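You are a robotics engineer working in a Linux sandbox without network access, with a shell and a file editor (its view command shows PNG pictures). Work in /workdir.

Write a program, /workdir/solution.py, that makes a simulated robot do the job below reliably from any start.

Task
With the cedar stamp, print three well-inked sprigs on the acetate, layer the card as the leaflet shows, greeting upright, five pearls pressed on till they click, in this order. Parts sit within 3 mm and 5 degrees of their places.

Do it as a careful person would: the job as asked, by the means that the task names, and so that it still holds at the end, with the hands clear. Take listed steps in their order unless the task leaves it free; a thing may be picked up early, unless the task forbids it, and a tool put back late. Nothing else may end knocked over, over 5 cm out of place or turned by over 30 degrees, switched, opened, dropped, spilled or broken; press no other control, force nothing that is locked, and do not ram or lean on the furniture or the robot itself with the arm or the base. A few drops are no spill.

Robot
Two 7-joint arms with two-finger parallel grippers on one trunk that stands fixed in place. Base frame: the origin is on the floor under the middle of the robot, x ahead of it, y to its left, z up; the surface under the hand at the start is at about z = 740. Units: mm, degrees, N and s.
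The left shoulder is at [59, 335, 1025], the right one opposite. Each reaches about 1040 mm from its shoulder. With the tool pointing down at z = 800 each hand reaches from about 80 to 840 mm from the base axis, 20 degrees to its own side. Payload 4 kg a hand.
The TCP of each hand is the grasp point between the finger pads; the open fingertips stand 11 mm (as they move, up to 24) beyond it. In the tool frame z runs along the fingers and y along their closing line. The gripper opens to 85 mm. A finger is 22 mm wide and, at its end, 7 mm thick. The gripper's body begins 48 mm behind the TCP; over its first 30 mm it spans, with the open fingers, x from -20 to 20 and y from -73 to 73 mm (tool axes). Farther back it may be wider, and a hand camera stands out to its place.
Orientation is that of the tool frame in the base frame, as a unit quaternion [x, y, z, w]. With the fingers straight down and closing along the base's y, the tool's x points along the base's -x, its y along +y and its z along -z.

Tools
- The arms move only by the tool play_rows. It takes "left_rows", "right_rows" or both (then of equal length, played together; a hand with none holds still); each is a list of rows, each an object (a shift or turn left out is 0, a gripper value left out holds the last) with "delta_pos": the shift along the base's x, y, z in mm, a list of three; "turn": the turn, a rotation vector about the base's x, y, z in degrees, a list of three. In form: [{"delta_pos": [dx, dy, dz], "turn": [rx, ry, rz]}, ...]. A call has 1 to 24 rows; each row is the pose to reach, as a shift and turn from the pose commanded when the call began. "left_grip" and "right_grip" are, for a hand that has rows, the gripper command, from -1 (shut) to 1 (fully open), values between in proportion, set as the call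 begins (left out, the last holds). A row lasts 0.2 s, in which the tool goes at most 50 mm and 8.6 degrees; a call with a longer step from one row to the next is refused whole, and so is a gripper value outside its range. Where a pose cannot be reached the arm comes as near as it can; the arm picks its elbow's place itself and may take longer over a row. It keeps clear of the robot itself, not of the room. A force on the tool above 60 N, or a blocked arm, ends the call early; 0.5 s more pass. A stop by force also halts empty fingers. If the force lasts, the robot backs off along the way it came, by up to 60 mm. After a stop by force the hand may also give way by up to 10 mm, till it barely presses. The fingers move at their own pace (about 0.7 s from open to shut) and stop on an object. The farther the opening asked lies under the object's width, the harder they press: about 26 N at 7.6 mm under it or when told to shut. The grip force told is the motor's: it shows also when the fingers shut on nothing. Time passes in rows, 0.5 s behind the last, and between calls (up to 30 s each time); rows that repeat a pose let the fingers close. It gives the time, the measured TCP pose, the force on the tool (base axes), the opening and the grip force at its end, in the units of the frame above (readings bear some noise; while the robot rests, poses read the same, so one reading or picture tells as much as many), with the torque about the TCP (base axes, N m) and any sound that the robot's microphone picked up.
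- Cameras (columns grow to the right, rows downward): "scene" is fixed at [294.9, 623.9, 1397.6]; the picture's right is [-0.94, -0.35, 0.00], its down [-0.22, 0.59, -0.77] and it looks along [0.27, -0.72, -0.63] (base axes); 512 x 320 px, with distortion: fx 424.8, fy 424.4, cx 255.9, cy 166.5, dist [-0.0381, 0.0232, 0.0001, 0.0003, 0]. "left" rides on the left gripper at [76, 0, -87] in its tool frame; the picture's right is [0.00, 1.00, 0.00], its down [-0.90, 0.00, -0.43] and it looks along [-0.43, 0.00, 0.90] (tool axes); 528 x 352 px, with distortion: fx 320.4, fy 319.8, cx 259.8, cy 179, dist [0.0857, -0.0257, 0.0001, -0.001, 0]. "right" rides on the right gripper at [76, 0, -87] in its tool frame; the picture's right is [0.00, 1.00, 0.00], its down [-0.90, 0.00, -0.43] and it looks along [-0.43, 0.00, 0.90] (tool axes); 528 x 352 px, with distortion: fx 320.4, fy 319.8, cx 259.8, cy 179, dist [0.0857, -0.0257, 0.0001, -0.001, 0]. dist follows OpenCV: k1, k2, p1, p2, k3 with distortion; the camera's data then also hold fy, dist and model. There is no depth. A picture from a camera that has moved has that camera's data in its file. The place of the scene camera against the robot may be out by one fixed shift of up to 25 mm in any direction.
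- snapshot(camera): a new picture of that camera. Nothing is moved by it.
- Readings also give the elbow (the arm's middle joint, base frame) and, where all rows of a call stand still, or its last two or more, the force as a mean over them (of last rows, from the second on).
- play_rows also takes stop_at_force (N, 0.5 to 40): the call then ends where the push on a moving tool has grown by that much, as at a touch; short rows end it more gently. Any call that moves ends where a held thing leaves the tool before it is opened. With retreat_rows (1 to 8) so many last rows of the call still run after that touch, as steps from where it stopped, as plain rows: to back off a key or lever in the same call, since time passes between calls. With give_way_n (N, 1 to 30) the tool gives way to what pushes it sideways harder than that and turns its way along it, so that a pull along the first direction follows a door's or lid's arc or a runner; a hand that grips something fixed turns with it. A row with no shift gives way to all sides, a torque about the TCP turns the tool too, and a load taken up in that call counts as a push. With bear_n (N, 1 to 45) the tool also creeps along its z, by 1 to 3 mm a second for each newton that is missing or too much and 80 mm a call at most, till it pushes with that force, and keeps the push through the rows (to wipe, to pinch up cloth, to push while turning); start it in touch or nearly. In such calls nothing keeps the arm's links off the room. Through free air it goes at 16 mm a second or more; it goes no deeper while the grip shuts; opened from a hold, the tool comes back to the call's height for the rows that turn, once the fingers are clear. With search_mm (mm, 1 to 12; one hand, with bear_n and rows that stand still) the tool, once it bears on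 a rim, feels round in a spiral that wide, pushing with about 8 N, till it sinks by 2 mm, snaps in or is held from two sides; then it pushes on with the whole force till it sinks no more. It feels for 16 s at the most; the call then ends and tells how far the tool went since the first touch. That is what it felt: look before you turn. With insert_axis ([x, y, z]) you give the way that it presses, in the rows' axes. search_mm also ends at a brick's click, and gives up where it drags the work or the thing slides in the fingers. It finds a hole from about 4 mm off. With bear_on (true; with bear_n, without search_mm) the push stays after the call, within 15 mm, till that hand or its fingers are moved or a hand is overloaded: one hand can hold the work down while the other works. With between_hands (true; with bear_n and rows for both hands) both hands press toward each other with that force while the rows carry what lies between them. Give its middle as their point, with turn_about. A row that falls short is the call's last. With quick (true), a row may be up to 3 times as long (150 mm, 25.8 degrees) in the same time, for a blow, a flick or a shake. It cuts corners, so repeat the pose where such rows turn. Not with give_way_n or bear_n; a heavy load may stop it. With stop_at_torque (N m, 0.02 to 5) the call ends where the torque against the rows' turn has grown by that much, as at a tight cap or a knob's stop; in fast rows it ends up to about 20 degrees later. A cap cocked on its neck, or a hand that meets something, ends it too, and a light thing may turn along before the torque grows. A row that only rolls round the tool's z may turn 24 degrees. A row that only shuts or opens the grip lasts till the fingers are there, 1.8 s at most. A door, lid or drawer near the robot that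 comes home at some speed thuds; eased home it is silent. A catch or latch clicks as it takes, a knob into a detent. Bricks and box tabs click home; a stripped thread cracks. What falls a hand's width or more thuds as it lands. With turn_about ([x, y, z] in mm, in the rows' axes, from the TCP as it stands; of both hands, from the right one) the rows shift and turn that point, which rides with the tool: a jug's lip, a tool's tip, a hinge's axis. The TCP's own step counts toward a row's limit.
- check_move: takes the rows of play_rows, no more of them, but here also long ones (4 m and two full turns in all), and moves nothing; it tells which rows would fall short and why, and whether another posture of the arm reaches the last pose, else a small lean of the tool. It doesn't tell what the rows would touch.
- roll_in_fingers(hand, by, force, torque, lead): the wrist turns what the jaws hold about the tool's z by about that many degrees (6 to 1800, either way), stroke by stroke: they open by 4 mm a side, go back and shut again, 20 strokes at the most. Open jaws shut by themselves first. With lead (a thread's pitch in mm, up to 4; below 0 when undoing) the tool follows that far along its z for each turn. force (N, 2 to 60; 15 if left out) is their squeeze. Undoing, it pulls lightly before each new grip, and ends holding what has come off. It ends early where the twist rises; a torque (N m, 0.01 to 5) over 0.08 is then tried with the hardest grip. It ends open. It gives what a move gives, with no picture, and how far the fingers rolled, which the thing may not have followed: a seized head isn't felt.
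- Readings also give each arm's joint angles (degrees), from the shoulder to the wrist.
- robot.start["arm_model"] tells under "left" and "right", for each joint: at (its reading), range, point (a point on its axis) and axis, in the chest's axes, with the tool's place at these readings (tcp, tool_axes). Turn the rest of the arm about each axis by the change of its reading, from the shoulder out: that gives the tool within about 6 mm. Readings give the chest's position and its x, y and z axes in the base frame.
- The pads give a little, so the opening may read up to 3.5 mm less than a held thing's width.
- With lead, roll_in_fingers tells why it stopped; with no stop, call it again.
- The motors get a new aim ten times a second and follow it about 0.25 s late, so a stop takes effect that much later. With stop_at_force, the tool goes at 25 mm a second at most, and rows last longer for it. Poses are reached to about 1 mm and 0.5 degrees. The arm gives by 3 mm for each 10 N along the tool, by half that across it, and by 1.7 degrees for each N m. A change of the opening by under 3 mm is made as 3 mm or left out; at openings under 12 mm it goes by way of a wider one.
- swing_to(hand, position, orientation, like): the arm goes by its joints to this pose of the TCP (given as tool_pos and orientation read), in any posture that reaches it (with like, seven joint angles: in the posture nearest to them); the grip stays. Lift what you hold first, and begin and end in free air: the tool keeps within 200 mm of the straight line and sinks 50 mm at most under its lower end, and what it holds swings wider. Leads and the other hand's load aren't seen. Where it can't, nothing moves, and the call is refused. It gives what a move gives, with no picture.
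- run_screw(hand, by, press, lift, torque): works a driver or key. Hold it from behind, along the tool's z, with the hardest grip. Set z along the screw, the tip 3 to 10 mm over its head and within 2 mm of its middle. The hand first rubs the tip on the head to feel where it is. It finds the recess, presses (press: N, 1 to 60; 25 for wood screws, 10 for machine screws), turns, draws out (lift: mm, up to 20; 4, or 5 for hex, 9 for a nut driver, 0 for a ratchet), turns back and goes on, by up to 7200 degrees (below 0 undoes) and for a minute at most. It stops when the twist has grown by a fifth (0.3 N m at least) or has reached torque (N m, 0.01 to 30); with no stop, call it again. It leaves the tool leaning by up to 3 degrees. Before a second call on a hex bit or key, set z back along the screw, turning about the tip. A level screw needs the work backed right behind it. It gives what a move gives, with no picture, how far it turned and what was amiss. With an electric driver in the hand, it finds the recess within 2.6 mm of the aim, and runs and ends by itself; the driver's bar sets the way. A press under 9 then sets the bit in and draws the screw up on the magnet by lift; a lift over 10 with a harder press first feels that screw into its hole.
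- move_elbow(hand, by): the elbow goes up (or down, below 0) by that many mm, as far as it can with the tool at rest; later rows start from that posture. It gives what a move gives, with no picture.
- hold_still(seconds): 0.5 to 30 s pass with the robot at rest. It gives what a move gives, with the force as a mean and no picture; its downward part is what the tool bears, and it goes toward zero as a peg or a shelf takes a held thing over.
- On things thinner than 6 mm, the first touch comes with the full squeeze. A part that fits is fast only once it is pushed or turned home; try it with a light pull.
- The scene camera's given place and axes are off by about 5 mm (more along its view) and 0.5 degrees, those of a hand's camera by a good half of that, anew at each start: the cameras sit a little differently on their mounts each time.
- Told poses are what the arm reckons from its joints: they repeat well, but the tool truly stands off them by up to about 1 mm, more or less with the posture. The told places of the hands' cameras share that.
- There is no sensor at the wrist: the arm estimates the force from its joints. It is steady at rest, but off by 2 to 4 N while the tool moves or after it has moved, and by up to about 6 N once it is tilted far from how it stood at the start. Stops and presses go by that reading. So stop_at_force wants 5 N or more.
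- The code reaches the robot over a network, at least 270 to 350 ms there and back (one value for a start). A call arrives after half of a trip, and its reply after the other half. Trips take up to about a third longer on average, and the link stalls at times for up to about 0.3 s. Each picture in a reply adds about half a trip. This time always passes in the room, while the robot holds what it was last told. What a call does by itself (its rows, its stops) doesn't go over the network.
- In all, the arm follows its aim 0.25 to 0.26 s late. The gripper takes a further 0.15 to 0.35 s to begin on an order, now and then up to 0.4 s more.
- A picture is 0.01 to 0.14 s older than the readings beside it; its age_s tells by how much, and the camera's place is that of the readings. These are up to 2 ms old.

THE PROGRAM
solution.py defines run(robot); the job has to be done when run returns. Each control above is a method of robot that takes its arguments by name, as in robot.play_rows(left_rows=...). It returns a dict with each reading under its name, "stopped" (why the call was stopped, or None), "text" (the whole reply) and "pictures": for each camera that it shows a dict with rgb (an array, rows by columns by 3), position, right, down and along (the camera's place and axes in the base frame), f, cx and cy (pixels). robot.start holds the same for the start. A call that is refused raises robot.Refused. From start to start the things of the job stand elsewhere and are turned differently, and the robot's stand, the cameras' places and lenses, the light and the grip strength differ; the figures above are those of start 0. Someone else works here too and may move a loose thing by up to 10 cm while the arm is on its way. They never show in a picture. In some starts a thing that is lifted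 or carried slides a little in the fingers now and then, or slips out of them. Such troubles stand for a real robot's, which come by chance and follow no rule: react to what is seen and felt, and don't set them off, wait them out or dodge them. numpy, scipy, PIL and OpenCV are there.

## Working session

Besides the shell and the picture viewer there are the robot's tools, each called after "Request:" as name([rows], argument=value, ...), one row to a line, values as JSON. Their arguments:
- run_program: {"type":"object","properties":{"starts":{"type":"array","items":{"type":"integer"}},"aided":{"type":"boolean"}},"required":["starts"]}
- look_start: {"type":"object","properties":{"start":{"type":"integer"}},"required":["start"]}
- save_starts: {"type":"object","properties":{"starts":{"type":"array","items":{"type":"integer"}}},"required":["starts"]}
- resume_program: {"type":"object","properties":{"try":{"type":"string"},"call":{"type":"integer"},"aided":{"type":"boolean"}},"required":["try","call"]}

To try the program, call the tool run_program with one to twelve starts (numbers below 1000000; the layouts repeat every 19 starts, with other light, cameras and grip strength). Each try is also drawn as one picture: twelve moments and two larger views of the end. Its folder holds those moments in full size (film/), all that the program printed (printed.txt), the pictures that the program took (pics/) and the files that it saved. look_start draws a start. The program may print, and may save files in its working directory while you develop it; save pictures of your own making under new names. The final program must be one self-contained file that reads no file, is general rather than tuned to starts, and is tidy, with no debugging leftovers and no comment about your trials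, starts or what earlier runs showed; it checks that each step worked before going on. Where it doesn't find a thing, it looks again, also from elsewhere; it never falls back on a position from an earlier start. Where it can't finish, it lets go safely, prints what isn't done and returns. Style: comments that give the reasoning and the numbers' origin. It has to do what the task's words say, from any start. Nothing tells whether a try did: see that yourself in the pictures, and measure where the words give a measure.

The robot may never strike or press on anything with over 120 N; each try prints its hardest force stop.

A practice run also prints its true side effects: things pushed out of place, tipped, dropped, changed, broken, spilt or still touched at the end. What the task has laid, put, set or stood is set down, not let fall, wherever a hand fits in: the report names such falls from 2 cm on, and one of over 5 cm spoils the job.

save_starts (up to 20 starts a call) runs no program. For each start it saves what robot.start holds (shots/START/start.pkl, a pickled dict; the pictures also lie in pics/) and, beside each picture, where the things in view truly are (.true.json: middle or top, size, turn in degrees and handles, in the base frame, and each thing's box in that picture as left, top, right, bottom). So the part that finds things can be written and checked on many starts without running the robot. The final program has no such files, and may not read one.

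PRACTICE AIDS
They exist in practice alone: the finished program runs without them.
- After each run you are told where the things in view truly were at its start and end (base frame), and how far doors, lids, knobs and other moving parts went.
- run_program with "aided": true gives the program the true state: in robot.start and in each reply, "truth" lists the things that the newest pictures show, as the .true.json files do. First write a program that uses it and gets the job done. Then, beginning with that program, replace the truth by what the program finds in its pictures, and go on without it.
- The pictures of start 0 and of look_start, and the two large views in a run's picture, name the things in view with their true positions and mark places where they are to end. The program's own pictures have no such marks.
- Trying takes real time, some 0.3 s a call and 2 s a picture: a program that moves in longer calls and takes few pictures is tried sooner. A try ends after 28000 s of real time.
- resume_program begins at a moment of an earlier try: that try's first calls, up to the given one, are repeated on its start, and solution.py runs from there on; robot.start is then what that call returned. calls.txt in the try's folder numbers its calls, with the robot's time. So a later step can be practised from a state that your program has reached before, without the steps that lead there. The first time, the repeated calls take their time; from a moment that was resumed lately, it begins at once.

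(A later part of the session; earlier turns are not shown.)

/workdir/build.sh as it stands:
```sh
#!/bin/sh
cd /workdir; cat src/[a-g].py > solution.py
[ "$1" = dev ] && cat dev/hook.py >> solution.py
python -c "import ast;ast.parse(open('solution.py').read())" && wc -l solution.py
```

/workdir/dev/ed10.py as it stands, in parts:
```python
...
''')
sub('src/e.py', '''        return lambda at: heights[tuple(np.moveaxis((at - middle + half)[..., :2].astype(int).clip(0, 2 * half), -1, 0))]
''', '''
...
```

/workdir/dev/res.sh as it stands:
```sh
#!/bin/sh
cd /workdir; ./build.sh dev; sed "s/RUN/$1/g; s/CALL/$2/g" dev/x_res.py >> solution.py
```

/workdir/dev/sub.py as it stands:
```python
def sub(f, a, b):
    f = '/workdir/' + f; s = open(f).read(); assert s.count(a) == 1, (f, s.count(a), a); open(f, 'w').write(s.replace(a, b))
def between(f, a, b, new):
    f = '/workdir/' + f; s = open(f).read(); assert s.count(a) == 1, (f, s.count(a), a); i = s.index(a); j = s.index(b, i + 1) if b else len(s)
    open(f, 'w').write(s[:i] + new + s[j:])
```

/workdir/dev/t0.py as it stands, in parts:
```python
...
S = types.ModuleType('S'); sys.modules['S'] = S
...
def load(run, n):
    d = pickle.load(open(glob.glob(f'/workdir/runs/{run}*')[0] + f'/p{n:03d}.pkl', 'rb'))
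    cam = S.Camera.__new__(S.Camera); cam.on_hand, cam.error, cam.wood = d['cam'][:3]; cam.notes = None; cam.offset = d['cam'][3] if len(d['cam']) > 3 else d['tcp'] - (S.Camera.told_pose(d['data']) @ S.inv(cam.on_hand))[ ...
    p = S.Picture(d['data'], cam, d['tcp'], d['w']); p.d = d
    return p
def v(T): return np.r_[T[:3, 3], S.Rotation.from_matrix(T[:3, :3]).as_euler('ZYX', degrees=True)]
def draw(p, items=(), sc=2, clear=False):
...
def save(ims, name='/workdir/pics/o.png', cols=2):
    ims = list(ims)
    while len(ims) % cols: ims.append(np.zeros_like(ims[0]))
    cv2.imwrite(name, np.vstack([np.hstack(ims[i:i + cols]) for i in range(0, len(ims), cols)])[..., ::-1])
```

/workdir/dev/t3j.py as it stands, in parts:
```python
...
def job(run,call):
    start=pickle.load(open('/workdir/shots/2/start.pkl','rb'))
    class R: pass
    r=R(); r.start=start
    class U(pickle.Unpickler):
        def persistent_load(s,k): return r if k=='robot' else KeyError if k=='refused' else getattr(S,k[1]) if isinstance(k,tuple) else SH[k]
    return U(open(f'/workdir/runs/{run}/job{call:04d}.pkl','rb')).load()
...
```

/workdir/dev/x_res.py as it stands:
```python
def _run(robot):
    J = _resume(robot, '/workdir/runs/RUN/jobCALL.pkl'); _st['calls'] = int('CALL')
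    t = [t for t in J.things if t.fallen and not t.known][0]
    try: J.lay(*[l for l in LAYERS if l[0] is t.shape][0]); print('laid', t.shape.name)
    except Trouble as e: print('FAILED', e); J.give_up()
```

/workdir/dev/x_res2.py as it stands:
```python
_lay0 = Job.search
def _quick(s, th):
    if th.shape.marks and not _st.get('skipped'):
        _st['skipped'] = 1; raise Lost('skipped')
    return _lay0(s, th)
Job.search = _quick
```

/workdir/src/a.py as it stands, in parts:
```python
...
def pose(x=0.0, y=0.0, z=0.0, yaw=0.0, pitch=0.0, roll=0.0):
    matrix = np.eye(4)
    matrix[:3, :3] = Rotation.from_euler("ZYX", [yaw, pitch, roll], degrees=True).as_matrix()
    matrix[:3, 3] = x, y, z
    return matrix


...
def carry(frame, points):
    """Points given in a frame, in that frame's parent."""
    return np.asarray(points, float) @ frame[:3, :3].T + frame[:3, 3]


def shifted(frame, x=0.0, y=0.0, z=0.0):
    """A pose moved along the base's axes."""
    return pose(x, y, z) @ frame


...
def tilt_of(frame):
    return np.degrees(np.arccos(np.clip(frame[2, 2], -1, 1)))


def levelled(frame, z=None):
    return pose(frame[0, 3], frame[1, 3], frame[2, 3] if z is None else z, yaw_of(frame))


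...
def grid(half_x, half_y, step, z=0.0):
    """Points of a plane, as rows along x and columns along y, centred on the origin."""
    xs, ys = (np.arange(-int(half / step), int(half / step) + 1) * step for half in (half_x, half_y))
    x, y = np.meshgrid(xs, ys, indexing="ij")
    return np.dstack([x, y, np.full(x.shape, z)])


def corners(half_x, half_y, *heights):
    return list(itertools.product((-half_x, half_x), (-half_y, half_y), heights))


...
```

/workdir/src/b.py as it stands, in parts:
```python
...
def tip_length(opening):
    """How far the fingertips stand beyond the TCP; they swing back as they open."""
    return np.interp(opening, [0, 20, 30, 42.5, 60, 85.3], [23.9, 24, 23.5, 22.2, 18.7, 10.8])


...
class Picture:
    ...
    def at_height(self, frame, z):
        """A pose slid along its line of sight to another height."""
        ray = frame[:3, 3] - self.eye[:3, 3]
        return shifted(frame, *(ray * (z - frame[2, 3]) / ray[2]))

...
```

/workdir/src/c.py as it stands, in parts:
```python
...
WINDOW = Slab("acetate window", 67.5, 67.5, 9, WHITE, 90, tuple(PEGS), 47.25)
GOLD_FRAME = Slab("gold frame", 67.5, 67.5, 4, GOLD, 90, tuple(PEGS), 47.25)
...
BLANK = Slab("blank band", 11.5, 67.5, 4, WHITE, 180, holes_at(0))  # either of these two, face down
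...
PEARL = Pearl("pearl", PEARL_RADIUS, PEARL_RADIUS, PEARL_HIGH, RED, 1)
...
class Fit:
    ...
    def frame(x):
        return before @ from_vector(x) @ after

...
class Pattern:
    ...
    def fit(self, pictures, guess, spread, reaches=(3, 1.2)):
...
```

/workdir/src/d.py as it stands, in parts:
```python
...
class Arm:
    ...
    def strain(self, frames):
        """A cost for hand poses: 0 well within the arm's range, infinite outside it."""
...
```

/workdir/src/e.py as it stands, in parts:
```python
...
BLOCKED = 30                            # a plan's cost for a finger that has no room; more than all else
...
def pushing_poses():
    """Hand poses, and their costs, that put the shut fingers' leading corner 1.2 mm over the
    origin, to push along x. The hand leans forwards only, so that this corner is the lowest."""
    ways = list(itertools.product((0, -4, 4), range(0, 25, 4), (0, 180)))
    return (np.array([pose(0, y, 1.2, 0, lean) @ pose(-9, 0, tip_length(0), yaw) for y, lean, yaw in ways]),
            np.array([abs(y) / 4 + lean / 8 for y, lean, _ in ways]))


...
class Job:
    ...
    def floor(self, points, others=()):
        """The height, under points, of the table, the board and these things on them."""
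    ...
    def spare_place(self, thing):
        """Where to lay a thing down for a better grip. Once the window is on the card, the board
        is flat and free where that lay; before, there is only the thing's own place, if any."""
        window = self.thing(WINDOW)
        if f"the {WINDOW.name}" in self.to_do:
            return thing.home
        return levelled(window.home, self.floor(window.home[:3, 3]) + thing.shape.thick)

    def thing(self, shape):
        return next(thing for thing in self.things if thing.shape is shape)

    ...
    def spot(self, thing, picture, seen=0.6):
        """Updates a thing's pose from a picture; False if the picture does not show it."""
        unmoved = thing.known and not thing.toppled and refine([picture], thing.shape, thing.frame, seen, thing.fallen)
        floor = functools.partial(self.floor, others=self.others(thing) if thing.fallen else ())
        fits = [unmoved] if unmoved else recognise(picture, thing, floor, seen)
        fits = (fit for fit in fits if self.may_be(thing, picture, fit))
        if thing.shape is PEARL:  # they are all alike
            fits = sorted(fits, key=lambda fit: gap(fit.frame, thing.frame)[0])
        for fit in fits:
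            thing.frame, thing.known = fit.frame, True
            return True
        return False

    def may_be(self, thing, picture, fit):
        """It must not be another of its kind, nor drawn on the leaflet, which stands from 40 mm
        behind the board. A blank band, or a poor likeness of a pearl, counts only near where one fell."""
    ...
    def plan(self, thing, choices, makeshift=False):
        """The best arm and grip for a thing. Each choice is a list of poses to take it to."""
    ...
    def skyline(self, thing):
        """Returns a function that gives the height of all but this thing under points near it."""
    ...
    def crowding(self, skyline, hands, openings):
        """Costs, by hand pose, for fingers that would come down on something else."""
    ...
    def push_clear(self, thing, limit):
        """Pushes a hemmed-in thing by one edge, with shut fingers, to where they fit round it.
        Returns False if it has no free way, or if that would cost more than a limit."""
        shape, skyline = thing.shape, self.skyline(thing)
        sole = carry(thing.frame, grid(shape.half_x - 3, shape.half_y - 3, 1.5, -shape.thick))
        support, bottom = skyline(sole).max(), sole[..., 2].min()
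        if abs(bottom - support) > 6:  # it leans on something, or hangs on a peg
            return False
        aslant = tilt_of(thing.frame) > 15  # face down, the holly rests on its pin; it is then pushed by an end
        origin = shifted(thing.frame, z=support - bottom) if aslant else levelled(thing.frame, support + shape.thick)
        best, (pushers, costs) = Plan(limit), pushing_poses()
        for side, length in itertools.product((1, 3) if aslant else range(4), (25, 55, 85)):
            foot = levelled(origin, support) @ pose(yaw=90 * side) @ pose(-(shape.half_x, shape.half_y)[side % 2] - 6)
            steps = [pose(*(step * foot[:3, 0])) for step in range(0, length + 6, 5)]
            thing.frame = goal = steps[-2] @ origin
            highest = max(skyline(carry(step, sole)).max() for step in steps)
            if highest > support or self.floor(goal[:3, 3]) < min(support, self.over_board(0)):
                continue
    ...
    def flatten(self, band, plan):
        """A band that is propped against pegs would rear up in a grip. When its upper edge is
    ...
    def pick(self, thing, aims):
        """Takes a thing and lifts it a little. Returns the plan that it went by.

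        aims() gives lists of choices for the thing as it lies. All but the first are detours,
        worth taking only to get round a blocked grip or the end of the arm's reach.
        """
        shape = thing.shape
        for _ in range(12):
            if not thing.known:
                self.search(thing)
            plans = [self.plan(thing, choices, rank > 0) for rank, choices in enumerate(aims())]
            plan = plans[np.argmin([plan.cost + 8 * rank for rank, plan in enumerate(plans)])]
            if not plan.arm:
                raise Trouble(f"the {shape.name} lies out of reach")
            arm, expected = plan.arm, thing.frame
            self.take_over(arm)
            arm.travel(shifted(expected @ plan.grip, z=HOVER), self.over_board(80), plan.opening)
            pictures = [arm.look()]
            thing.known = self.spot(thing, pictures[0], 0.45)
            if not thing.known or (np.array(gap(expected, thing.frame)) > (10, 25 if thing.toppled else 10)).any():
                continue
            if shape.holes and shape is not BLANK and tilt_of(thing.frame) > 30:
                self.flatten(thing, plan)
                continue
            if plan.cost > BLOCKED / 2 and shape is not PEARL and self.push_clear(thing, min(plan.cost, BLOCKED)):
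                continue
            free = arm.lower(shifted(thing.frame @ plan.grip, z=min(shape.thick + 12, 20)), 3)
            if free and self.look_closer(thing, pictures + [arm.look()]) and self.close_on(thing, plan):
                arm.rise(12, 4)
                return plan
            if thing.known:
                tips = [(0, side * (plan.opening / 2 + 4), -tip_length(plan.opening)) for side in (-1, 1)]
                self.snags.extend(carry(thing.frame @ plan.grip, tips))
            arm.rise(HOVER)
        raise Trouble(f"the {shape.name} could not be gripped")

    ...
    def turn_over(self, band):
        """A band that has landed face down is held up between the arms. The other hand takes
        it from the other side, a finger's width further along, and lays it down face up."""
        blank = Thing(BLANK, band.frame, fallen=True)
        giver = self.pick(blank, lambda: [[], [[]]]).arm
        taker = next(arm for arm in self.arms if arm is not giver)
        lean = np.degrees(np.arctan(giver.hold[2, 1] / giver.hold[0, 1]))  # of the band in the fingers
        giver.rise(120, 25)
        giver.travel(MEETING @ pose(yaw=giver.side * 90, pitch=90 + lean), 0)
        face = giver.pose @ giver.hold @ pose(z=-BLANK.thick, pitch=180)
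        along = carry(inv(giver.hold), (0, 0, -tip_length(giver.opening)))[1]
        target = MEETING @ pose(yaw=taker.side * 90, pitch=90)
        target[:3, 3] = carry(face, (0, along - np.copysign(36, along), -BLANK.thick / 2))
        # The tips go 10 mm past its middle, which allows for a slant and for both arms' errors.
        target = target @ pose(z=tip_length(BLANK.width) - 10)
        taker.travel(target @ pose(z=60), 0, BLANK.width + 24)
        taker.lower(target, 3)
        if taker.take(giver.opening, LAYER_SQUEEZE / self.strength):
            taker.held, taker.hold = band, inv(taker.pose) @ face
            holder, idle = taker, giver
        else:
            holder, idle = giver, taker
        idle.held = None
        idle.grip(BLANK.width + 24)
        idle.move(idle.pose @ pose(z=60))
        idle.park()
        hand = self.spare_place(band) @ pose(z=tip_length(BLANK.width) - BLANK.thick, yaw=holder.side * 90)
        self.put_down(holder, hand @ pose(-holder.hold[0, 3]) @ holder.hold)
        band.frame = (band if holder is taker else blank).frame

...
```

```bash
cd /workdir && for s in 43 44 46; do echo "=== $s"; n=$(grep -n FORCED runs/045_start$s/dev.log | tail -1 | cut -d: -f1); tail -n +$n runs/045_start$s/dev.log | grep -v "  \. " | cut -c1-170 | head -24; done; ls runs/045_start4[346]/job*
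```

```text
=== 43
[251 t485] FORCED DROP holly band 0.67 [698.13  58.54 795.32  -0.1    0.     0.  ]
[259 t498] look 54 left
[259 t498] spot holly band True [701.53  59.37 752.02   0.09  53.16   0.18] m0.48 s1.00 TRUE [700.0, 60.0, 758.0] y0.0 t43 z[746.0, 771.0]
[259 t498] search SEARCHED holly band
[262 t507] look 55 left
[262 t507] spot holly band True [699.41  59.49 753.41   1.11  52.68   1.51] m0.79 s0.91 TRUE [700.0, 60.0, 758.0] y0.0 t43 z[746.0, 771.0]
[267 t518] look 56 left
[267 t518] spot holly band True [701.73  59.03 752.78   0.    40.11   0.15] m0.73 s1.00 TRUE [700.0, 60.0, 757.0] y0.0 t26 z[746.0, 767.0]
[267 t518] search SEARCHED holly band
[271 t530] look 57 left
[271 t530] spot holly band True [700.18  58.37 750.72  -1.37  32.33  -2.75] m0.86 s1.00 TRUE [700.0, 60.0, 757.0] y0.0 t26 z[746.0, 767.0]
[277 t544] look 58 left
[277 t544] spot holly band True [701.92  58.93 752.83  -0.34  39.44  -0.3 ] m0.74 s1.00 TRUE [700.0, 60.0, 756.0] y0.0 t26 z[746.0, 767.0]
[277 t544] search SEARCHED holly band
[281 t556] look 59 left
[281 t556] spot holly band True [700.2   58.25 750.72  -1.3   32.76  -2.52] m0.83 s1.00 TRUE [700.0, 60.0, 756.0] y0.0 t26 z[746.0, 767.0]
[287 t571] look 60 left
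[287 t571] spot holly band True [702.34  59.16 751.52   0.58  39.46   0.74] m0.75 s1.00 TRUE [701.0, 60.0, 756.0] y0.0 t26 z[746.0, 767.0]
[287 t571] search SEARCHED holly band
[291 t583] look 61 left
[291 t583] spot holly band True [700.91  59.03 751.87  -1.2   34.81  -2.09] m0.81 s1.00 TRUE [701.0, 60.0, 756.0] y0.0 t26 z[746.0, 767.0]
[297 t598] look 62 left
[297 t598] spot holly band True [702.4   59.03 752.51   0.37  39.03   0.5 ] m0.76 s1.00 TRUE [701.0, 60.0, 756.0] y0.0 t26 z[746.0, 767.0]
[297 t598] search SEARCHED holly band
=== 44
[65 t151] FORCED DROP green band 0.81 [684.24 -27.89 792.43   0.06   0.    -0.  ]
[73 t166] look 18 left
[76 t174] look 19 right
[79 t181] look 20 left
[82 t188] look 21 right
[85 t194] look 22 left
[88 t206] look 23 right
[91 t212] look 24 left
[94 t225] look 25 right
[97 t231] look 26 left
[100 t239] look 27 left
[105 t253] look 28 right
[110 t267] look 29 left
[115 t282] look 30 right
[120 t296] look 31 left
[125 t310] look 32 right
[130 t324] look 33 left
[135 t337] look 34 right
[140 t351] look 35 left
[142 t358] END cpu 32.097908134
=== 46
[392 t922] FORCED DROP greeting band 0.73 [546.34  10.32 793.06   0.     0.08   0.08]
[399 t931] look 86 left
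[401 t953] look 87 left
[404 t972] look 88 right
[407 t995] look 89 left
[410 t1001] look 90 right
[413 t1026] look 91 left
[416 t1032] look 92 right
[419 t1057] look 93 left
[422 t1063] look 94 right
[426 t1092] look 95 left
[428 t1112] look 96 left
[433 t1138] look 97 right
[438 t1173] look 98 left
[443 t1197] look 99 right
[448 t1230] look 100 left
[453 t1245] look 101 right
[458 t1274] look 102 left
[463 t1288] look 103 right
[467 t1317] look 104 left
[467 t1317] spot blank band True [526.24   9.96 749.     0.2   -2.55  -0.  ] m1.00 s1.00 TRUE [526.0, 10.0, 748.0] y0.0 t180 z[746.0, 750.0]
[467 t1317] search SEARCHED blank band
[470 t1324] look 105 left
[470 t1324] spot blank band True [526.44   8.68 748.07   0.19   0.45  -0.56] m1.00 s1.00 TRUE [526.0, 10.0, 748.0] y0.0 t180 z[746.0, 750.0]
runs/045_start43/job0068.pkl
runs/045_start43/job0122.pkl
runs/045_start43/job0163.pkl
runs/045_start43/job0207.pkl
runs/045_start43/job0255.pkl
runs/045_start43/job0265.pkl
runs/045_start43/job0274.pkl
runs/045_start43/job0284.pkl
runs/045_start43/job0294.pkl
runs/045_start43/job0303.pkl
runs/045_start43/job0312.pkl
runs/045_start43/job0324.pkl
runs/045_start43/job0334.pkl
runs/045_start43/job0343.pkl
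runs/045_start44/job0069.pkl
runs/045_start46/job0070.pkl
runs/045_start46/job0111.pkl
runs/045_start46/job0159.pkl
runs/045_start46/job0199.pkl
runs/045_start46/job0246.pkl
runs/045_start46/job0317.pkl
runs/045_start46/job0354.pkl
runs/045_start46/job0396.pkl
runs/045_start46/job0463.pkl
```

```bash
cd /workdir && tail -n 75 runs/045_start46/dev.log | cut -c1-170 | grep -v "look [0-9]"
```

```text
[439 t1189]   . l 22  [470.3, 388.5, 990.7] F [-0.1, -1.5, 3.6] w 85.1 0.0 J7 81.7 
[440 t1190]   . l 3  [450.1, 410.0, 1000.9] F [0.5, -0.7, 1.6] w 85.1 0.0 J7 105.0 
[441 t1196]   . r 22 {'right_grip': 1.0} [606.2, -226.1, 932.8] F [-1.9, -0.3, 0.1] w 85.1 0.0 J7 -57.0 
[442 t1197]   . r 2 {'right_grip': 1.0} [620.4, -209.9, 925.3] F [-2.3, -3.0, 1.4] w 85.1 0.0 J7 -72.3 
[444 t1223]   . r 22  [464.9, -393.0, 994.8] F [-0.3, -1.5, -0.6] w 85.1 0.2 J7 94.3 
[445 t1224]   . r 2  [450.0, -410.6, 999.6] F [-0.2, -2.4, 1.4] w 85.1 0.1 J7 110.2 
[446 t1229]   . l 22 {'left_grip': 1.0} [606.2, 346.2, 931.4] F [-0.1, -0.4, 1.9] w 85.1 0.2 J7 -51.1 
[447 t1230]   . l 2 {'left_grip': 1.0} [620.9, 340.7, 926.2] F [0.1, 0.0, 2.4] w 85.1 0.0 J7 -65.6 
[449 t1236]   . l 22  [470.2, 402.1, 991.2] F [1.5, -1.7, 2.4] w 85.1 0.0 J7 84.1 
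[450 t1238]   . l 3  [449.9, 408.7, 999.7] F [1.2, -1.1, 1.7] w 85.1 0.0 J7 104.5 
[451 t1243]   . r 22 {'right_grip': 1.0} [605.6, -326.6, 932.3] F [-0.9, -0.6, -0.5] w 85.1 0.0 J7 -45.1 
[452 t1245]   . r 2 {'right_grip': 1.0} [620.3, -320.3, 924.8] F [-1.5, -0.7, 0.4] w 85.1 0.0 J7 -60.2 
[454 t1266]   . r 22  [471.1, -399.5, 991.7] F [-1.6, 0.1, 2.1] w 85.1 0.0 J7 90.1 
[455 t1267]   . r 3  [449.2, -409.2, 1000.4] F [0.1, -2.6, -0.2] w 85.1 0.0 J7 110.9 
[456 t1273]   . l 22 {'left_grip': 1.0} [606.1, 448.3, 932.2] F [-0.2, -0.9, 1.9] w 85.1 0.0 J7 -40.8 
[457 t1274]   . l 2 {'left_grip': 1.0} [620.4, 449.4, 926.1] F [-1.0, -0.6, 2.0] w 85.1 0.0 J7 -54.6 
[459 t1280]   . l 22  [464.1, 413.6, 994.1] F [1.3, -3.2, 0.1] w 85.1 0.0 J7 91.7 
[460 t1281]   . l 2  [449.6, 409.3, 999.0] F [-0.5, -0.8, 2.8] w 85.1 0.1 J7 104.8 
[461 t1287]   . r 22 {'right_grip': 1.0} [600.3, -427.4, 935.0] F [0.1, -0.6, 0.1] w 85.1 0.0 J7 -28.5 
[462 t1288]   . r 3 {'right_grip': 1.0} [620.4, -430.3, 925.1] F [0.1, -1.1, 0.7] w 85.1 0.0 J7 -49.6 
[464 t1312]   . r 22  [463.4, -411.8, 993.9] F [-0.7, -1.2, -0.1] w 85.1 0.0 J7 97.6 
[465 t1313]   . r 2  [450.7, -410.1, 1000.5] F [-0.1, 1.9, 0.7] w 85.1 0.1 J7 110.1 
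[466 t1317]   . l 13 {'left_grip': 1.0} [620.9, 10.8, 926.4] F [-0.1, -0.1, 3.0] w 85.1 0.1 J7 62.8 
[467 t1317] spot blank band True [526.24   9.96 749.     0.2   -2.55  -0.  ] m1.00 s1.00 TRUE [526.0, 10.0, 748.0] y0.0 t180 z[746.0, 750.0]
[467 t1317] search SEARCHED blank band
[468 t1323]   . l 22 {'left_grip': -0.3411764705882353} [536.8, 67.1, 837.1] F [0.8, -0.7, 0.7] w 28.2 0.1 J7 -64.5 
[469 t1324]   . l 3 {'left_grip': -0.3411764705882353} [525.4, 75.8, 824.2] F [-0.6, -2.0, 2.3] w 28.2 0.1 J7 -79.3 
[470 t1324] spot blank band True [526.44   8.68 748.07   0.19   0.45  -0.56] m1.00 s1.00 TRUE [526.0, 10.0, 748.0] y0.0 t180 z[746.0, 750.0]
[471 t1331]   . l 22 {'left_grip': -1.0} [526.4, -61.1, 826.0] F [0.4, 1.9, 2.5] w 0.0 23.1 J7 39.0 
[472 t1332]   . l 2 {'left_grip': -1.0} [526.3, -74.6, 826.4] F [0.6, 2.6, 1.7] w 0.0 23.3 J7 49.8 
[473 t1334]   . l 1 {'left_grip': -1.0} [527.3, -73.6, 800.7] F [0.6, -0.5, 1.7] w 0.0 23.5 J7 50.6 
[474 t1338]   . l 20 {'stop_at_force': 6} [526.6, -73.9, 771.2] F [0.0, -1.5, 1.9] w 0.0 23.2 J7 50.8 
[475 t1344]   . l 22 {'stop_at_force': 12} [526.1, -9.6, 771.2] F [0.2, -2.1, 4.1] w 0.0 23.5 J7 54.7 
[476 t1346]   . l 9 {'stop_at_force': 12} [526.1, 15.5, 770.5] F [-1.1, -2.2, 2.0] w 0.0 23.3 J7 57.4 
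[477 t1348]   . l 4  [526.7, 16.2, 825.8] F [1.1, 0.6, 2.2] w 0.0 23.3 J7 58.1 
[477 t1348] push_clear PUSH True 17.0 [526.16  93.68 750.     0.19   0.     0.  ]
[478 t1354]   . l 22 {'left_grip': -0.17647058823529416} [525.5, 84.0, 824.4] F [3.0, -0.1, 3.0] w 34.9 0.0 J7 -67.9 
[479 t1355]   . l 3 {'left_grip': -0.17647058823529416} [527.1, 94.1, 824.4] F [0.4, -1.7, 0.6] w 34.9 0.1 J7 -85.4 
[480 t1355] spot blank band True [526.95  94.62 748.36   0.07   0.29  -0.78] m1.00 s1.00 TRUE [526.0, 95.0, 748.0] y0.0 t180 z[746.0, 750.0]
[481 t1359]   . l 14 {'stop_at_force': 6} [526.6, 94.5, 783.5] F [-1.0, -0.9, 3.0] w 34.9 0.1 J7 -81.9 
[482 t1359] look_closer blank band True [526.91  94.63 749.13   0.07   0.     0.  ] m1.00 s1.00 TRUE [526.0, 95.0, 748.0] y0.0 t180 z[746.0, 750.0]
[483 t1361]   . l 2 {'stop_at_force': 6} [527.0, 94.4, 780.8] F [0.8, -2.1, 2.6] w 34.9 0.0 J7 -82.4 
[484 t1364]   . l 7 {'stop_at_force': 6} [527.0, 94.7, 769.6] F [0.3, 0.4, 2.7] w 34.9 0.1 J7 -81.9 
[485 t1365]   . l 1 {'left_grip': -0.5934183463595228} [527.3, 94.6, 770.4] F [0.3, -0.4, 3.9] w 23.0 15.8 J7 -82.4 
[485 t1365] close_on => True
[486 t1366]   . l 3  [526.7, 95.0, 782.3] F [0.6, -1.4, 1.3] w 23.0 15.7 J7 -83.0 
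[486 t1366] pick blank band left cost 0.0 open 35.0 hold [ -0.03  -0.33 -21.27  89.59  -0.16   0.  ] sq 15.7 goal 
[487 t1368]   . l 5  [526.7, 95.3, 902.7] F [-0.5, -1.1, 3.1] w 23.0 15.7 J7 -89.5 
[488 t1374]   . l 22  [473.1, 3.8, 995.5] F [1.3, 1.3, 5.3] w 23.0 15.0 J7 114.3 
[489 t1375]   . l 1  [469.6, 0.4, 1000.1] F [2.9, 0.2, 3.4] w 23.0 15.2 J7 123.1 
[490 t1379]   . r 14 {'right_grip': 0.10588235294117654} [492.9, -96.5, 1028.3] F [1.7, -1.9, -2.2] w 47.4 0.1 J7 116.3 
[491 t1384]   . r 20 {'stop_at_force': 6} [492.2, -35.7, 1027.3] F [1.9, -0.7, -4.4] w 47.4 0.0 J7 115.9 
[492 t1385]   . r 1 {'right_grip': -0.5934183463595228} [492.6, -36.1, 1027.1] F [2.2, -0.7, -4.2] w 23.0 13.9 J7 115.9 
[493 t1387]   . l 1 {'left_grip': 0.10588235294117654} [469.6, 0.5, 1000.2] F [2.4, 0.5, 5.0] w 47.4 0.0 J7 123.1 
[494 t1388]   . l 2  [469.7, 59.9, 999.8] F [0.1, 0.7, 4.8] w 47.4 0.1 J7 123.2 
[495 t1392]   . l 14  [449.3, 409.2, 998.8] F [-0.8, -0.7, 3.1] w 47.4 0.2 J7 109.4 
[496 t1397]   . r 14  [539.0, 236.1, 815.5] F [0.6, -0.6, -0.1] w 22.7 13.7 J7 40.3 ['right hand out of reach, approached as far as the arm can: row 14 (row 14: joint 4 a
[497 t1398]   . r 1  [538.0, 237.1, 810.9] F [-0.5, 0.3, 1.1] w 22.7 14.7 J7 40.5 ['right hand out of reach, approached as far as the arm can: row 1 (row 1: joint 4 at it
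[498 t1404]   . r 22 {'stop_at_force': 6} [538.0, 237.0, 771.0] F [0.0, -2.0, 5.8] w 22.7 14.1 J7 45.2 
[499 t1405]   . r 16 {'stop_at_force': 6} [537.8, 237.0, 771.1] F [0.3, -2.2, 1.2] w 22.7 13.8 J7 45.1 ["stopped in row 4 (right hand): the force on the tool changed by a
[500 t1407]   . r 1 {'right_grip': -0.24705882352941178} [537.7, 237.0, 770.8] F [1.5, -0.4, 0.8] w 32.0 0.2 J7 44.6 
[501 t1409]   . r 4  [537.0, 236.2, 826.1] F [-0.3, -1.0, 0.3] w 32.0 0.0 J7 39.9 
[502 t1411]   . r 1  [536.2, 234.7, 844.8] F [-0.3, -0.3, -0.2] w 32.0 0.0 J7 39.8 
[503 t1415]   . r 15  [451.4, -407.9, 1000.5] F [0.4, 1.0, 0.1] w 32.0 0.0 J7 124.4 
[503 t1415] END cpu 364.343806722
```

```bash
cd /workdir/dev && cat > w9.py <<'EOF'
from t3j import *
ims=[]
for run,n in (('045_start44',18),('045_start44',19),('045_start43',57),('045_start43',58)):
    p=load(run,n); print([(t['centre'],t['yaw'],t['tilt'],t['foot_top_z']) for t in p.d['truth'] if 'green sp' in t['name'] or 'holly' in t['name']]); ims.append(draw(p,sc=1.5 if 0 else 2)[:, 100:-100])
save([cv2.resize(i,None,fx=0.8,fy=0.8) for i in ims])
EOF
python w9.py
```

```text
[([687.0, -31.0, 764.0], -91.0, 66, [749.0, 779.0]), ([742.0, 10.0, 761.0], -90.0, 0, [755.0, 767.0])]
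[([687.0, -31.0, 764.0], -91.0, 66, [749.0, 779.0]), ([742.0, 10.0, 761.0], -90.0, 0, [755.0, 767.0])]
[([673.0, 59.0, 753.0], -90.0, 0, [751.0, 756.0]), ([700.0, 60.0, 757.0], -90.0, 26, [746.0, 767.0])]
[([673.0, 59.0, 753.0], -90.0, 0, [751.0, 756.0]), ([700.0, 60.0, 756.0], -90.0, 26, [746.0, 767.0])]
```

View /workdir/pics/o.png

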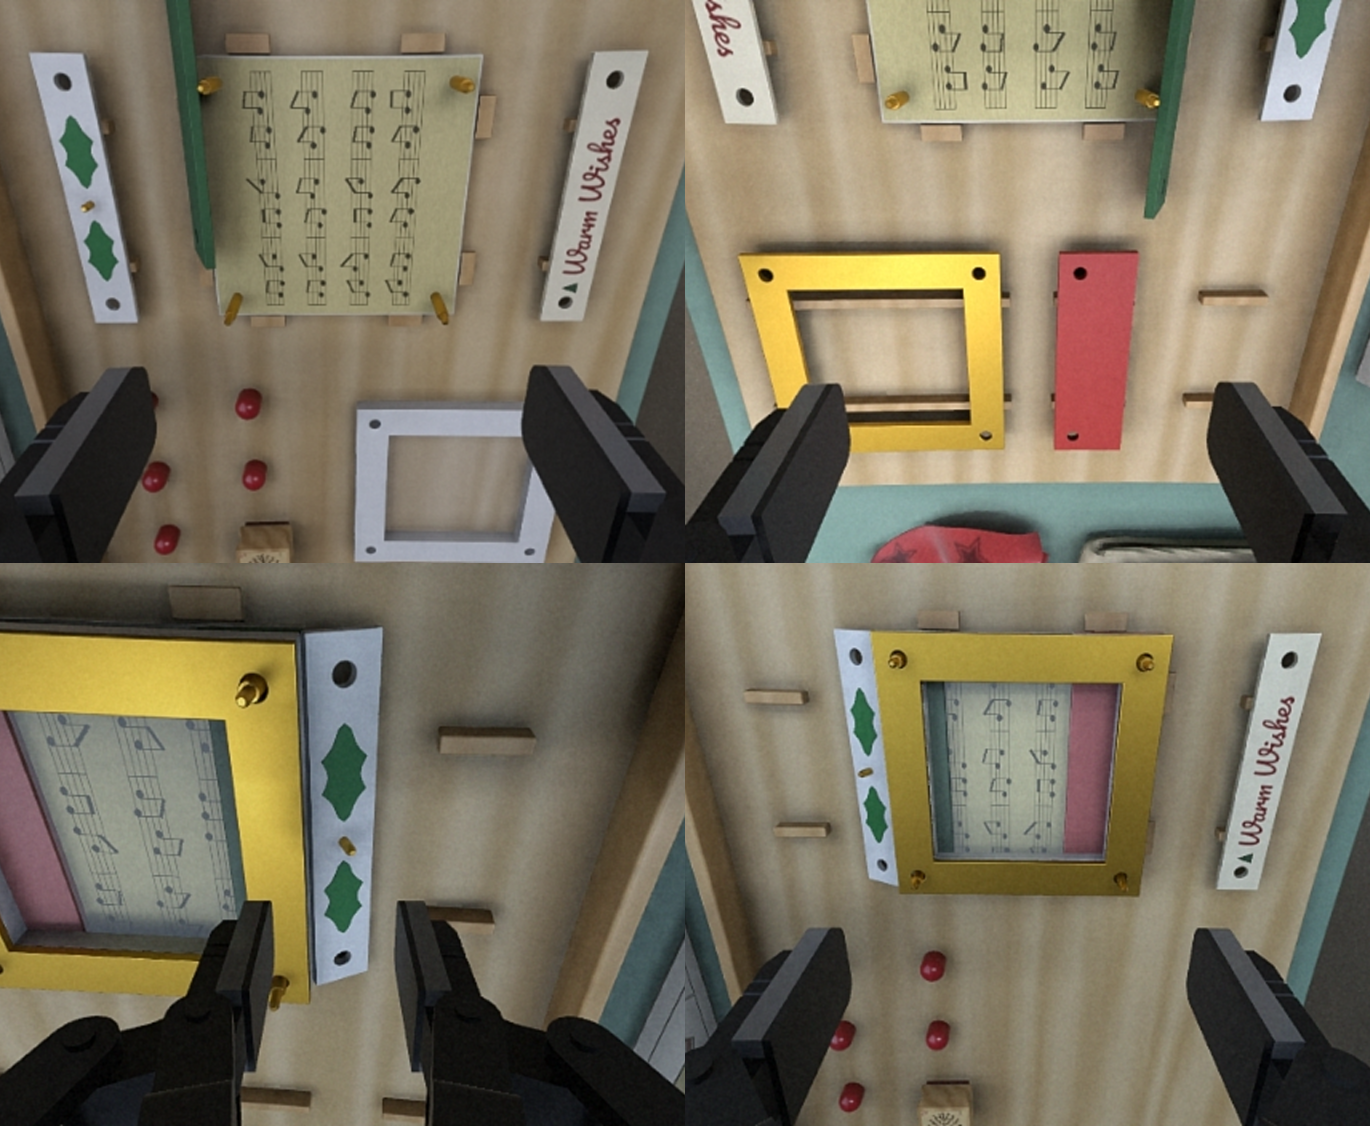

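```bash
cd /workdir/dev && cat > ed11.py <<'EOF'
from sub import *
between('src/e.py', '''        support, bottom = skyline(sole).max()''', '''        origin = shifted(thing.frame, z=support''', '''        aslant = abs(thing.frame[2, 0]) > 0.3  # a band that lies so is pushed by an end, along its lower edge
        if aslant:
            sole = sole[sole[..., 2] < sole[..., 2].mean()]
        support, bottom = skyline(sole).max(), sole[..., 2].min()
        if abs(bottom - support) > 6:  # it leans on something, or hangs on a peg
            return False
''')
sub('src/e.py', 'itertools.product((0, -4, 4), range(0, 25, 4), (0, 180))', 'itertools.product((0, -4, 4, -8, 8), range(0, 25, 4), (0, 180))')
sub('src/e.py', '''            if shape.holes and shape is not BLANK and tilt_of(thing.frame) > 30:
                self.flatten(thing, plan)
                continue
            if plan.cost > BLOCKED / 2 and shape is not PEARL and self.push_clear(thing, min(plan.cost, BLOCKED)):
                continue
''', '''            if plan.cost > BLOCKED / 2 and shape is not PEARL and self.push_clear(thing, min(plan.cost, BLOCKED)):
                continue
            if shape.holes and shape is not BLANK and tilt_of(thing.frame) > 35 and attempt < 5:
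                self.flatten(thing, plan)
                continue
''')
sub('src/e.py', '''        for _ in range(12):
            if not thing.known:''', '''        for attempt in range(12):
            if not thing.known:''')
sub('src/e.py', '''        hand = self.spare_place(band) @ pose(z=tip_length(BLANK.width) - BLANK.thick, yaw=holder.side * 90)
''', '''        gone = self.thing(WINDOW if holder.side > 0 else GOLD_FRAME)  # its place, on that arm's side, is free by now
        hand = levelled(gone.home) @ pose(z=tip_length(BLANK.width) - gone.shape.thick, yaw=holder.side * 90)
''')
EOF
python ed11.py; cd ..; dev/res.sh 045_start43 0255
```

```text
1835 solution.py
```

Request:
resume_program(try="045_start43", call=255, aided=true)

```text
start 43: the program ran to its end; ended at 660 s after 73 calls; force stops 0; side effects: none; picture: runs/046_start43/film.png
truly, at the start (base frame, mm): cedar stamp middle [670.0, 315.0, 758.0], turned -90.0 degrees; framed acetate window middle [540.0, 260.0, 750.0], turned -90.0 degrees; red ribbon band middle [660.0, -140.0, 757.0], turned -90.0 degrees; green spacer band middle [738.0, -140.0, 757.0], turned -90.0 degrees; gold card frame middle [540.0, -140.0, 757.0], turned -90.0 degrees; cream greeting band middle [495.0, 60.0, 757.0], turned -90.0 degrees; white holly band middle [742.0, 60.0, 761.0], turned -90.0 degrees; large red pearl middle [740.0, 190.0, 754.0], turned -90.0 degrees; large red pearl middle [675.0, 190.0, 754.0], turned -90.0 degrees; large red pearl middle [740.0, 248.0, 754.0], turned -90.0 degrees; large red pearl middle [675.0, 248.0, 754.0], turned -90.0 degrees; large red pearl middle [740.0, 306.0, 754.0], turned -90.0 degrees; green ink pad middle [565.0, 440.0, 748.0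], turned -90.0 degrees; music paper card back middle [620.0, 60.0, 764.0], turned -90.0 degrees; card project board middle [620.0, 60.0, 755.0], turned -90.0 degrees; red napkin middle [564.0, -395.0, 757.0], its own corners [[630.0, -298.0, 745.0], [587.0, -364.0, 740.0], [487.0, -490.0, 741.0], [609.0, -383.0, 778.0]], 28% lying open
truly, at the end (base frame, mm): cedar stamp middle [671.0, 314.0, 758.0], turned -89.0 degrees; framed acetate window middle [620.0, 60.0, 760.0], turned -90.0 degrees; red ribbon band middle [574.0, 60.0, 753.0], turned -90.0 degrees; green spacer band middle [673.0, 60.0, 753.0], turned -90.0 degrees; gold card frame middle [620.0, 60.0, 767.0], turned -90.0 degrees; cream greeting band middle [495.0, 60.0, 757.0], turned -90.0 degrees; white holly band middle [709.0, 98.0, 752.0], turned -91.0 degrees; large red pearl middle [740.0, 190.0, 754.0], turned -90.0 degrees; large red pearl middle [675.0, 190.0, 754.0], turned -90.0 degrees; large red pearl middle [740.0, 248.0, 754.0], turned -90.0 degrees; large red pearl middle [675.0, 248.0, 754.0], turned -90.0 degrees; large red pearl middle [740.0, 306.0, 754.0], turned -90.0 degrees; red napkin middle [564.0, -395.0, 757.0], its own corners [[630.0, -298.0, 745.0], [587.0, -364.0, 740.0], [487.0, -490.0, 741.0], [609.0, -383.0, 778.0]], 28% lying open; green ink pad middle [565.0, 440.0, 748.0], turned -90.0 degrees; folded cream t-shirt middle [773.0, -393.0, 771.0], turned -89.0 degrees; folded cream t-shirt middle [767.0, -388.0, 750.0], turned -91.0 degrees
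FAILED the holly band could not be gripped
```

```bash
cd /workdir && cut -c1-170 runs/046_start43/dev.log | grep -v "look [0-9]" | head -50; dev/res.sh 045_start46 0396; cat dev/x_res2.py >> solution.py
```

```text
[256 t492]   . l 1  [675.7, 64.4, 845.3] F [0.0, -0.4, 0.8] w 40.0 0.0 J7 -89.9 
[257 t497]   . l 22 {'left_grip': 1.0} [626.8, 59.7, 917.2] F [1.5, -0.6, 1.0] w 85.2 0.2 J7 46.1 
[258 t498]   . l 3 {'left_grip': 1.0} [619.9, 58.6, 925.4] F [2.0, 1.8, 1.5] w 85.2 0.1 J7 65.4 
[259 t498] spot holly band True [701.37  59.23 751.84   0.96  53.41   1.03] m0.51 s1.00 TRUE [700.0, 60.0, 758.0] y0.0 t43 z[746.0, 771.0]
[259 t498] search SEARCHED holly band
[260 t513]   . l 22 {'left_grip': -0.3301443243945875} [692.8, 59.3, 834.2] F [-0.7, -0.1, 4.4] w 28.0 0.0 J7 -87.2 
[261 t514]   . l 3 {'left_grip': -0.3301443243945875} [700.3, 59.1, 826.5] F [0.4, -1.2, 3.1] w 28.0 0.1 J7 -101.9 
[262 t515]   . l 1 {'left_grip': -0.3301443243945875} [698.3, 59.0, 817.9] F [0.3, -0.8, 0.7] w 28.0 0.1 J7 -101.5 
[263 t515] spot holly band True [699.69  58.92 752.76  -2.17  53.13  -2.6 ] m0.83 s1.00 TRUE [700.0, 60.0, 758.0] y0.0 t43 z[746.0, 771.0]
[263 t515] push_clear PUSH False 30.0 [699.69  58.92 752.76  -2.17  53.13  -2.6 ]
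[264 t517]   . l 1 {'left_grip': -1.0} [690.3, 58.9, 824.9] F [0.5, 1.1, 0.9] w 0.0 16.4 J7 -101.1 
[265 t522]   . l 22 {'stop_at_force': 6} [690.9, 58.9, 792.8] F [0.0, 0.3, 4.3] w 0.0 16.6 J7 -100.5 ["stopped in row 18 (left hand): the force on the tool changed by as 
[266 t524]   . l 4  [691.1, 59.0, 847.6] F [-0.2, 1.4, 2.1] w 0.0 16.8 J7 -102.0 
[267 t529]   . l 22 {'left_grip': 1.0} [628.0, 59.1, 916.8] F [1.2, 0.7, 2.3] w 85.2 0.0 J7 44.9 
[268 t530]   . l 3 {'left_grip': 1.0} [620.1, 58.9, 926.2] F [1.3, 0.7, 0.4] w 85.2 0.0 J7 63.9 
[269 t530] spot holly band True [701.61  59.19 752.86  -0.25  39.97  -0.12] m0.76 s1.00 TRUE [700.0, 60.0, 757.0] y0.0 t27 z[746.0, 767.0]
[269 t530] search SEARCHED holly band
[270 t541]   . l 22 {'left_grip': -0.22035758202232947} [691.6, 62.2, 837.0] F [-0.1, 1.9, 2.3] w 33.2 0.0 J7 -79.6 
[271 t542]   . l 3 {'left_grip': -0.22035758202232947} [702.1, 63.4, 825.9] F [0.4, -0.1, 1.4] w 33.2 0.0 J7 -100.8 
[272 t543]   . l 1 {'left_grip': -0.22035758202232947} [701.5, 62.0, 823.1] F [2.0, -0.1, 2.1] w 33.2 0.1 J7 -101.0 
[273 t543] spot holly band True [699.87  58.65 751.17  -1.33  33.78  -2.45] m0.83 s1.00 TRUE [700.0, 60.0, 757.0] y0.0 t27 z[746.0, 767.0]
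[273 t543] push_clear PUSH False 30.0 [699.87  58.65 751.17  -1.33  33.78  -2.45]
[274 t547]   . l 14 {'stop_at_force': 6} [699.5, 61.7, 793.7] F [-1.4, -1.7, 2.8] w 33.2 0.3 J7 -93.9 ["stopped in row 13 (left hand): the force on the tool changed by as
[275 t549]   . l 4  [700.5, 62.4, 848.8] F [3.0, -2.2, 1.1] w 33.2 0.0 J7 -96.0 
[276 t551]   . l 1 {'left_grip': -0.2019156638343037} [698.8, 42.0, 825.0] F [0.1, 0.4, 1.0] w 33.2 0.0 J7 -100.1 
[277 t552]   . l 1 {'left_grip': -0.2019156638343037} [700.1, 42.7, 822.4] F [0.4, 1.1, 0.4] w 33.2 0.0 J7 -101.0 
[278 t552] spot holly band True [700.19  58.36 750.11  -1.54  31.85  -3.11] m0.80 s0.89 TRUE [700.0, 60.0, 757.0] y0.0 t26 z[746.0, 767.0]
[278 t552] push_clear PUSH False 30.0 [700.19  58.36 750.11  -1.54  31.85  -3.11]
[279 t556]   . l 14 {'stop_at_force': 6} [699.5, 42.8, 793.1] F [0.2, 0.9, 1.2] w 33.2 0.1 J7 -97.6 ["stopped in row 13 (left hand): the force on the tool changed by as m
[280 t559]   . l 4  [699.2, 42.6, 846.9] F [0.6, 1.8, 2.5] w 33.2 0.0 J7 -99.8 
[281 t561]   . l 2 {'left_grip': -0.2019156638343037} [699.5, 79.3, 826.2] F [1.2, 0.8, 1.6] w 33.2 0.0 J7 -99.8 
[282 t562]   . l 1 {'left_grip': -0.2019156638343037} [700.2, 78.6, 818.7] F [-0.3, 0.2, 2.8] w 33.2 0.0 J7 -99.8 
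[283 t562] spot holly band True [700.15  57.54 749.47  -1.68  30.99  -3.36] m0.85 s1.00 TRUE [700.0, 60.0, 756.0] y0.0 t26 z[746.0, 767.0]
[283 t562] push_clear PUSH False 30.0 [700.15  57.54 749.47  -1.68  30.99  -3.36]
[284 t566]   . l 14 {'stop_at_force': 6} [700.0, 78.0, 792.1] F [-1.6, 1.0, 4.2] w 33.2 0.2 J7 -99.3 ["stopped in row 12 (left hand): the force on the tool changed by as 
[285 t568]   . l 4  [699.5, 78.1, 846.6] F [0.3, 0.4, 1.1] w 33.2 0.0 J7 -100.8 
[286 t571]   . l 2 {'left_grip': -0.2019156638343037} [699.9, 26.4, 826.8] F [-0.5, 0.6, 2.2] w 33.2 0.0 J7 -106.7 
[287 t572]   . l 1 {'left_grip': -0.2019156638343037} [700.0, 26.4, 820.1] F [0.9, -0.2, 3.8] w 33.2 0.1 J7 -106.1 
[288 t572] spot holly band True [700.1   52.87 743.87  -0.8   28.01  -1.67] m0.83 s0.81 TRUE [701.0, 60.0, 756.0] y0.0 t26 z[746.0, 767.0]
[288 t572] push_clear PUSH False 30.0 [700.1   52.87 743.87  -0.8   28.01  -1.67]
[289 t576]   . l 16 {'stop_at_force': 6} [698.9, 23.6, 792.7] F [0.0, -0.3, 3.0] w 33.2 0.8 J7 -105.5 ["stopped in row 14 (left hand): the force on the tool changed by as
[290 t578]   . l 4  [698.1, 23.4, 847.1] F [0.4, -0.2, -0.5] w 33.2 0.1 J7 -106.7 
[291 t581]   . l 2 {'left_grip': -0.2019156638343037} [698.4, 53.1, 826.4] F [0.1, 0.4, 3.3] w 33.2 0.0 J7 -102.6 
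[292 t582]   . l 1 {'left_grip': -0.2019156638343037} [699.1, 52.9, 812.4] F [0.5, 0.8, 2.6] w 33.2 0.1 J7 -102.4 
[293 t582] spot holly band True [701.07  50.18 742.55  -0.84  27.29  -1.58] m0.76 s1.00 TRUE [701.0, 60.0, 756.0] y0.0 t26 z[746.0, 767.0]
[293 t582] push_clear PUSH False 30.0 [701.07  50.18 742.55  -0.84  27.29  -1.58]
[294 t585]   . l 14 {'stop_at_force': 6} [699.6, 51.4, 793.1] F [-0.1, 0.7, 4.4] w 33.2 0.5 J7 -102.4 ["stopped in row 10 (left hand): the force on the tool changed by as
[295 t587]   . l 4  [699.1, 51.5, 848.3] F [-0.1, 0.4, 0.2] w 33.2 0.1 J7 -103.6 
[296 t589]   . l 2 {'left_grip': -0.18739877296927654} [700.9, 100.5, 825.5] F [1.6, -0.8, 1.3] w 33.2 0.1 J7 -98.9 
[297 t591]   . l 1 {'left_grip': -0.18739877296927654} [700.6, 100.2, 811.4] F [1.2, 0.4, 2.8] w 33.2 0.0 J7 -98.7 
1835 solution.py
```

```bash
cd /workdir/dev && cat > w10.py <<'EOF'
from t3j import *
import itertools
J=job('045_start43',255); th=J.thing(S.HOLLY)
for f in ([699.69,58.92,752.76,-2.17,53.13,-2.6],[699.87,58.65,751.17,-1.33,33.78,-2.45],[700.19,58.36,750.11,-1.54,31.85,-3.11],[700.5,60,754.5,0,26,0]):
    th.frame=S.pose(*f); th.known=True; shape=th.shape; sky=J.skyline(th)
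    sole=S.carry(th.frame,S.grid(shape.half_x-3,shape.half_y-3,1.5,-shape.thick)); sole=sole[sole[...,2]<sole[...,2].mean()]
    support,bottom=sky(sole).max(),sole[...,2].min(); print(f,support,bottom,sole[:,0].min())
    origin=S.shifted(th.frame,z=support-bottom); pushers,costs=S.pushing_poses()
    for side,length in itertools.product((1,3),(55,85)):
        foot=S.levelled(origin,support)@S.pose(yaw=90*side)@S.pose(-shape.half_y-6)
        steps=[S.pose(*(s*foot[:3,0])) for s in range(0,length+6,5)]
        th.frame=goal=steps[-2]@origin
        cr=np.max([J.crowding(sky,s@foot@pushers,0) for s in steps],0)
        print('  ',side,length,max(sky(S.carry(s,sole)).max() for s in steps),J.plan(th,[[goal]],True).cost,(cr+costs).min(),[ (cr+costs+a.strain(S.shifted(foot@pushers,z=55))+a.strain(steps[-1]@foot@pushers)).min() for a in J.arms])
print([(t.shape.name,v(t.frame)) for t in J.things if t.shape.window or t.shape is S.CARD])
EOF
python w10.py
```

```text
[699.69, 58.92, 752.76, -2.17, 53.13, -2.6] 750.9 742.606921138623 695.6596218061976
   1 55 750.9 11.477908630373818 1.0 [np.float64(3.5510587744614837), np.float64(inf)]
   1 85 750.9 7.487552576179338 1.0 [np.float64(3.5216023705236523), np.float64(inf)]
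   3 55 750.9 16.561135580504384 1.0 [np.float64(1.125505960597144), np.float64(40.32423439706547)]
   3 85 750.9 8.864139352351218 1.0 [np.float64(1.6497687007102115), np.float64(41.07423439706547)]
[699.87, 58.65, 751.17, -1.33, 33.78, -2.45] 750.9 741.3865442954151 695.1148900776308
   1 55 750.9 9.974369012791893 1.0 [np.float64(3.5722234923728196), np.float64(inf)]
   1 85 750.9 5.974369012791894 1.0 [np.float64(3.5580129466860284), np.float64(inf)]
   3 55 750.9 15.913144522995974 1.0 [np.float64(1.1223377715724154), np.float64(inf)]
   3 85 750.9 7.422610586647962 1.0 [np.float64(1.6673845258370192), np.float64(inf)]
[700.19, 58.36, 750.11, -1.54, 31.85, -3.11] 750.9 739.7871047465482 694.1411400805305
   1 55 750.9 9.62238728977228 1.0 [np.float64(3.5906381281428765), np.float64(inf)]
   1 85 750.9 5.622387289772278 1.0 [np.float64(3.572863754386975), np.float64(inf)]
   3 55 750.9 15.561162799976362 1.0 [np.float64(1.1465783338495101), np.float64(inf)]
   3 85 750.9 8.725563238808498 1.0 [np.float64(1.6868208900635182), np.float64(inf)]
[700.5, 60, 754.5, 0, 26, 0] 745.9 747.6170402138853 700.0947064822924
   1 55 745.9 9.040816326530614 1.0 [np.float64(3.547191229714906), np.float64(inf)]
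   1 85 745.9 5.040816326530614 1.0 [np.float64(3.547191229714906), np.float64(inf)]
   3 55 745.9 16.373435506236792 1.0 [np.float64(1.0798898274275188), np.float64(inf)]
   3 85 745.9 7.317586100160921 1.0 [np.float64(1.6544276084396699), np.float64(inf)]
[('card back', array([620.23,  59.34, 750.28,   0.  ,  -0.01,   0.  ])), ('acetate window', array([619.76,  58.61, 764.8 ,  -0.12,   0.  ,   0.  ])), ('gold frame', array([620.  ,  59.13, 768.28,  -0.13,   0.  ,   0.  ]))]
```

```bash
cd /workdir/dev && cat > ed12.py <<'EOF'
from sub import *
sub('src/e.py', '''            thing.frame, thing.known = fit.frame, True
            return True
''', '''            thing.frame, thing.known = fit.frame, True
            if thing.fallen and thing.shape.holes:  # one picture tells its distance poorly, but the floor limits that
                feet = carry(fit.frame, corners(thing.shape.half_x, thing.shape.half_y, -thing.shape.thick))
                thing.frame = picture.at_height(fit.frame, fit.frame[2, 3] + max(0, *(self.floor(feet) - feet[:, 2])))
            return True
''')
EOF
python ed12.py; cd ..; dev/res.sh 045_start43 0255
```

```text
1838 solution.py
```

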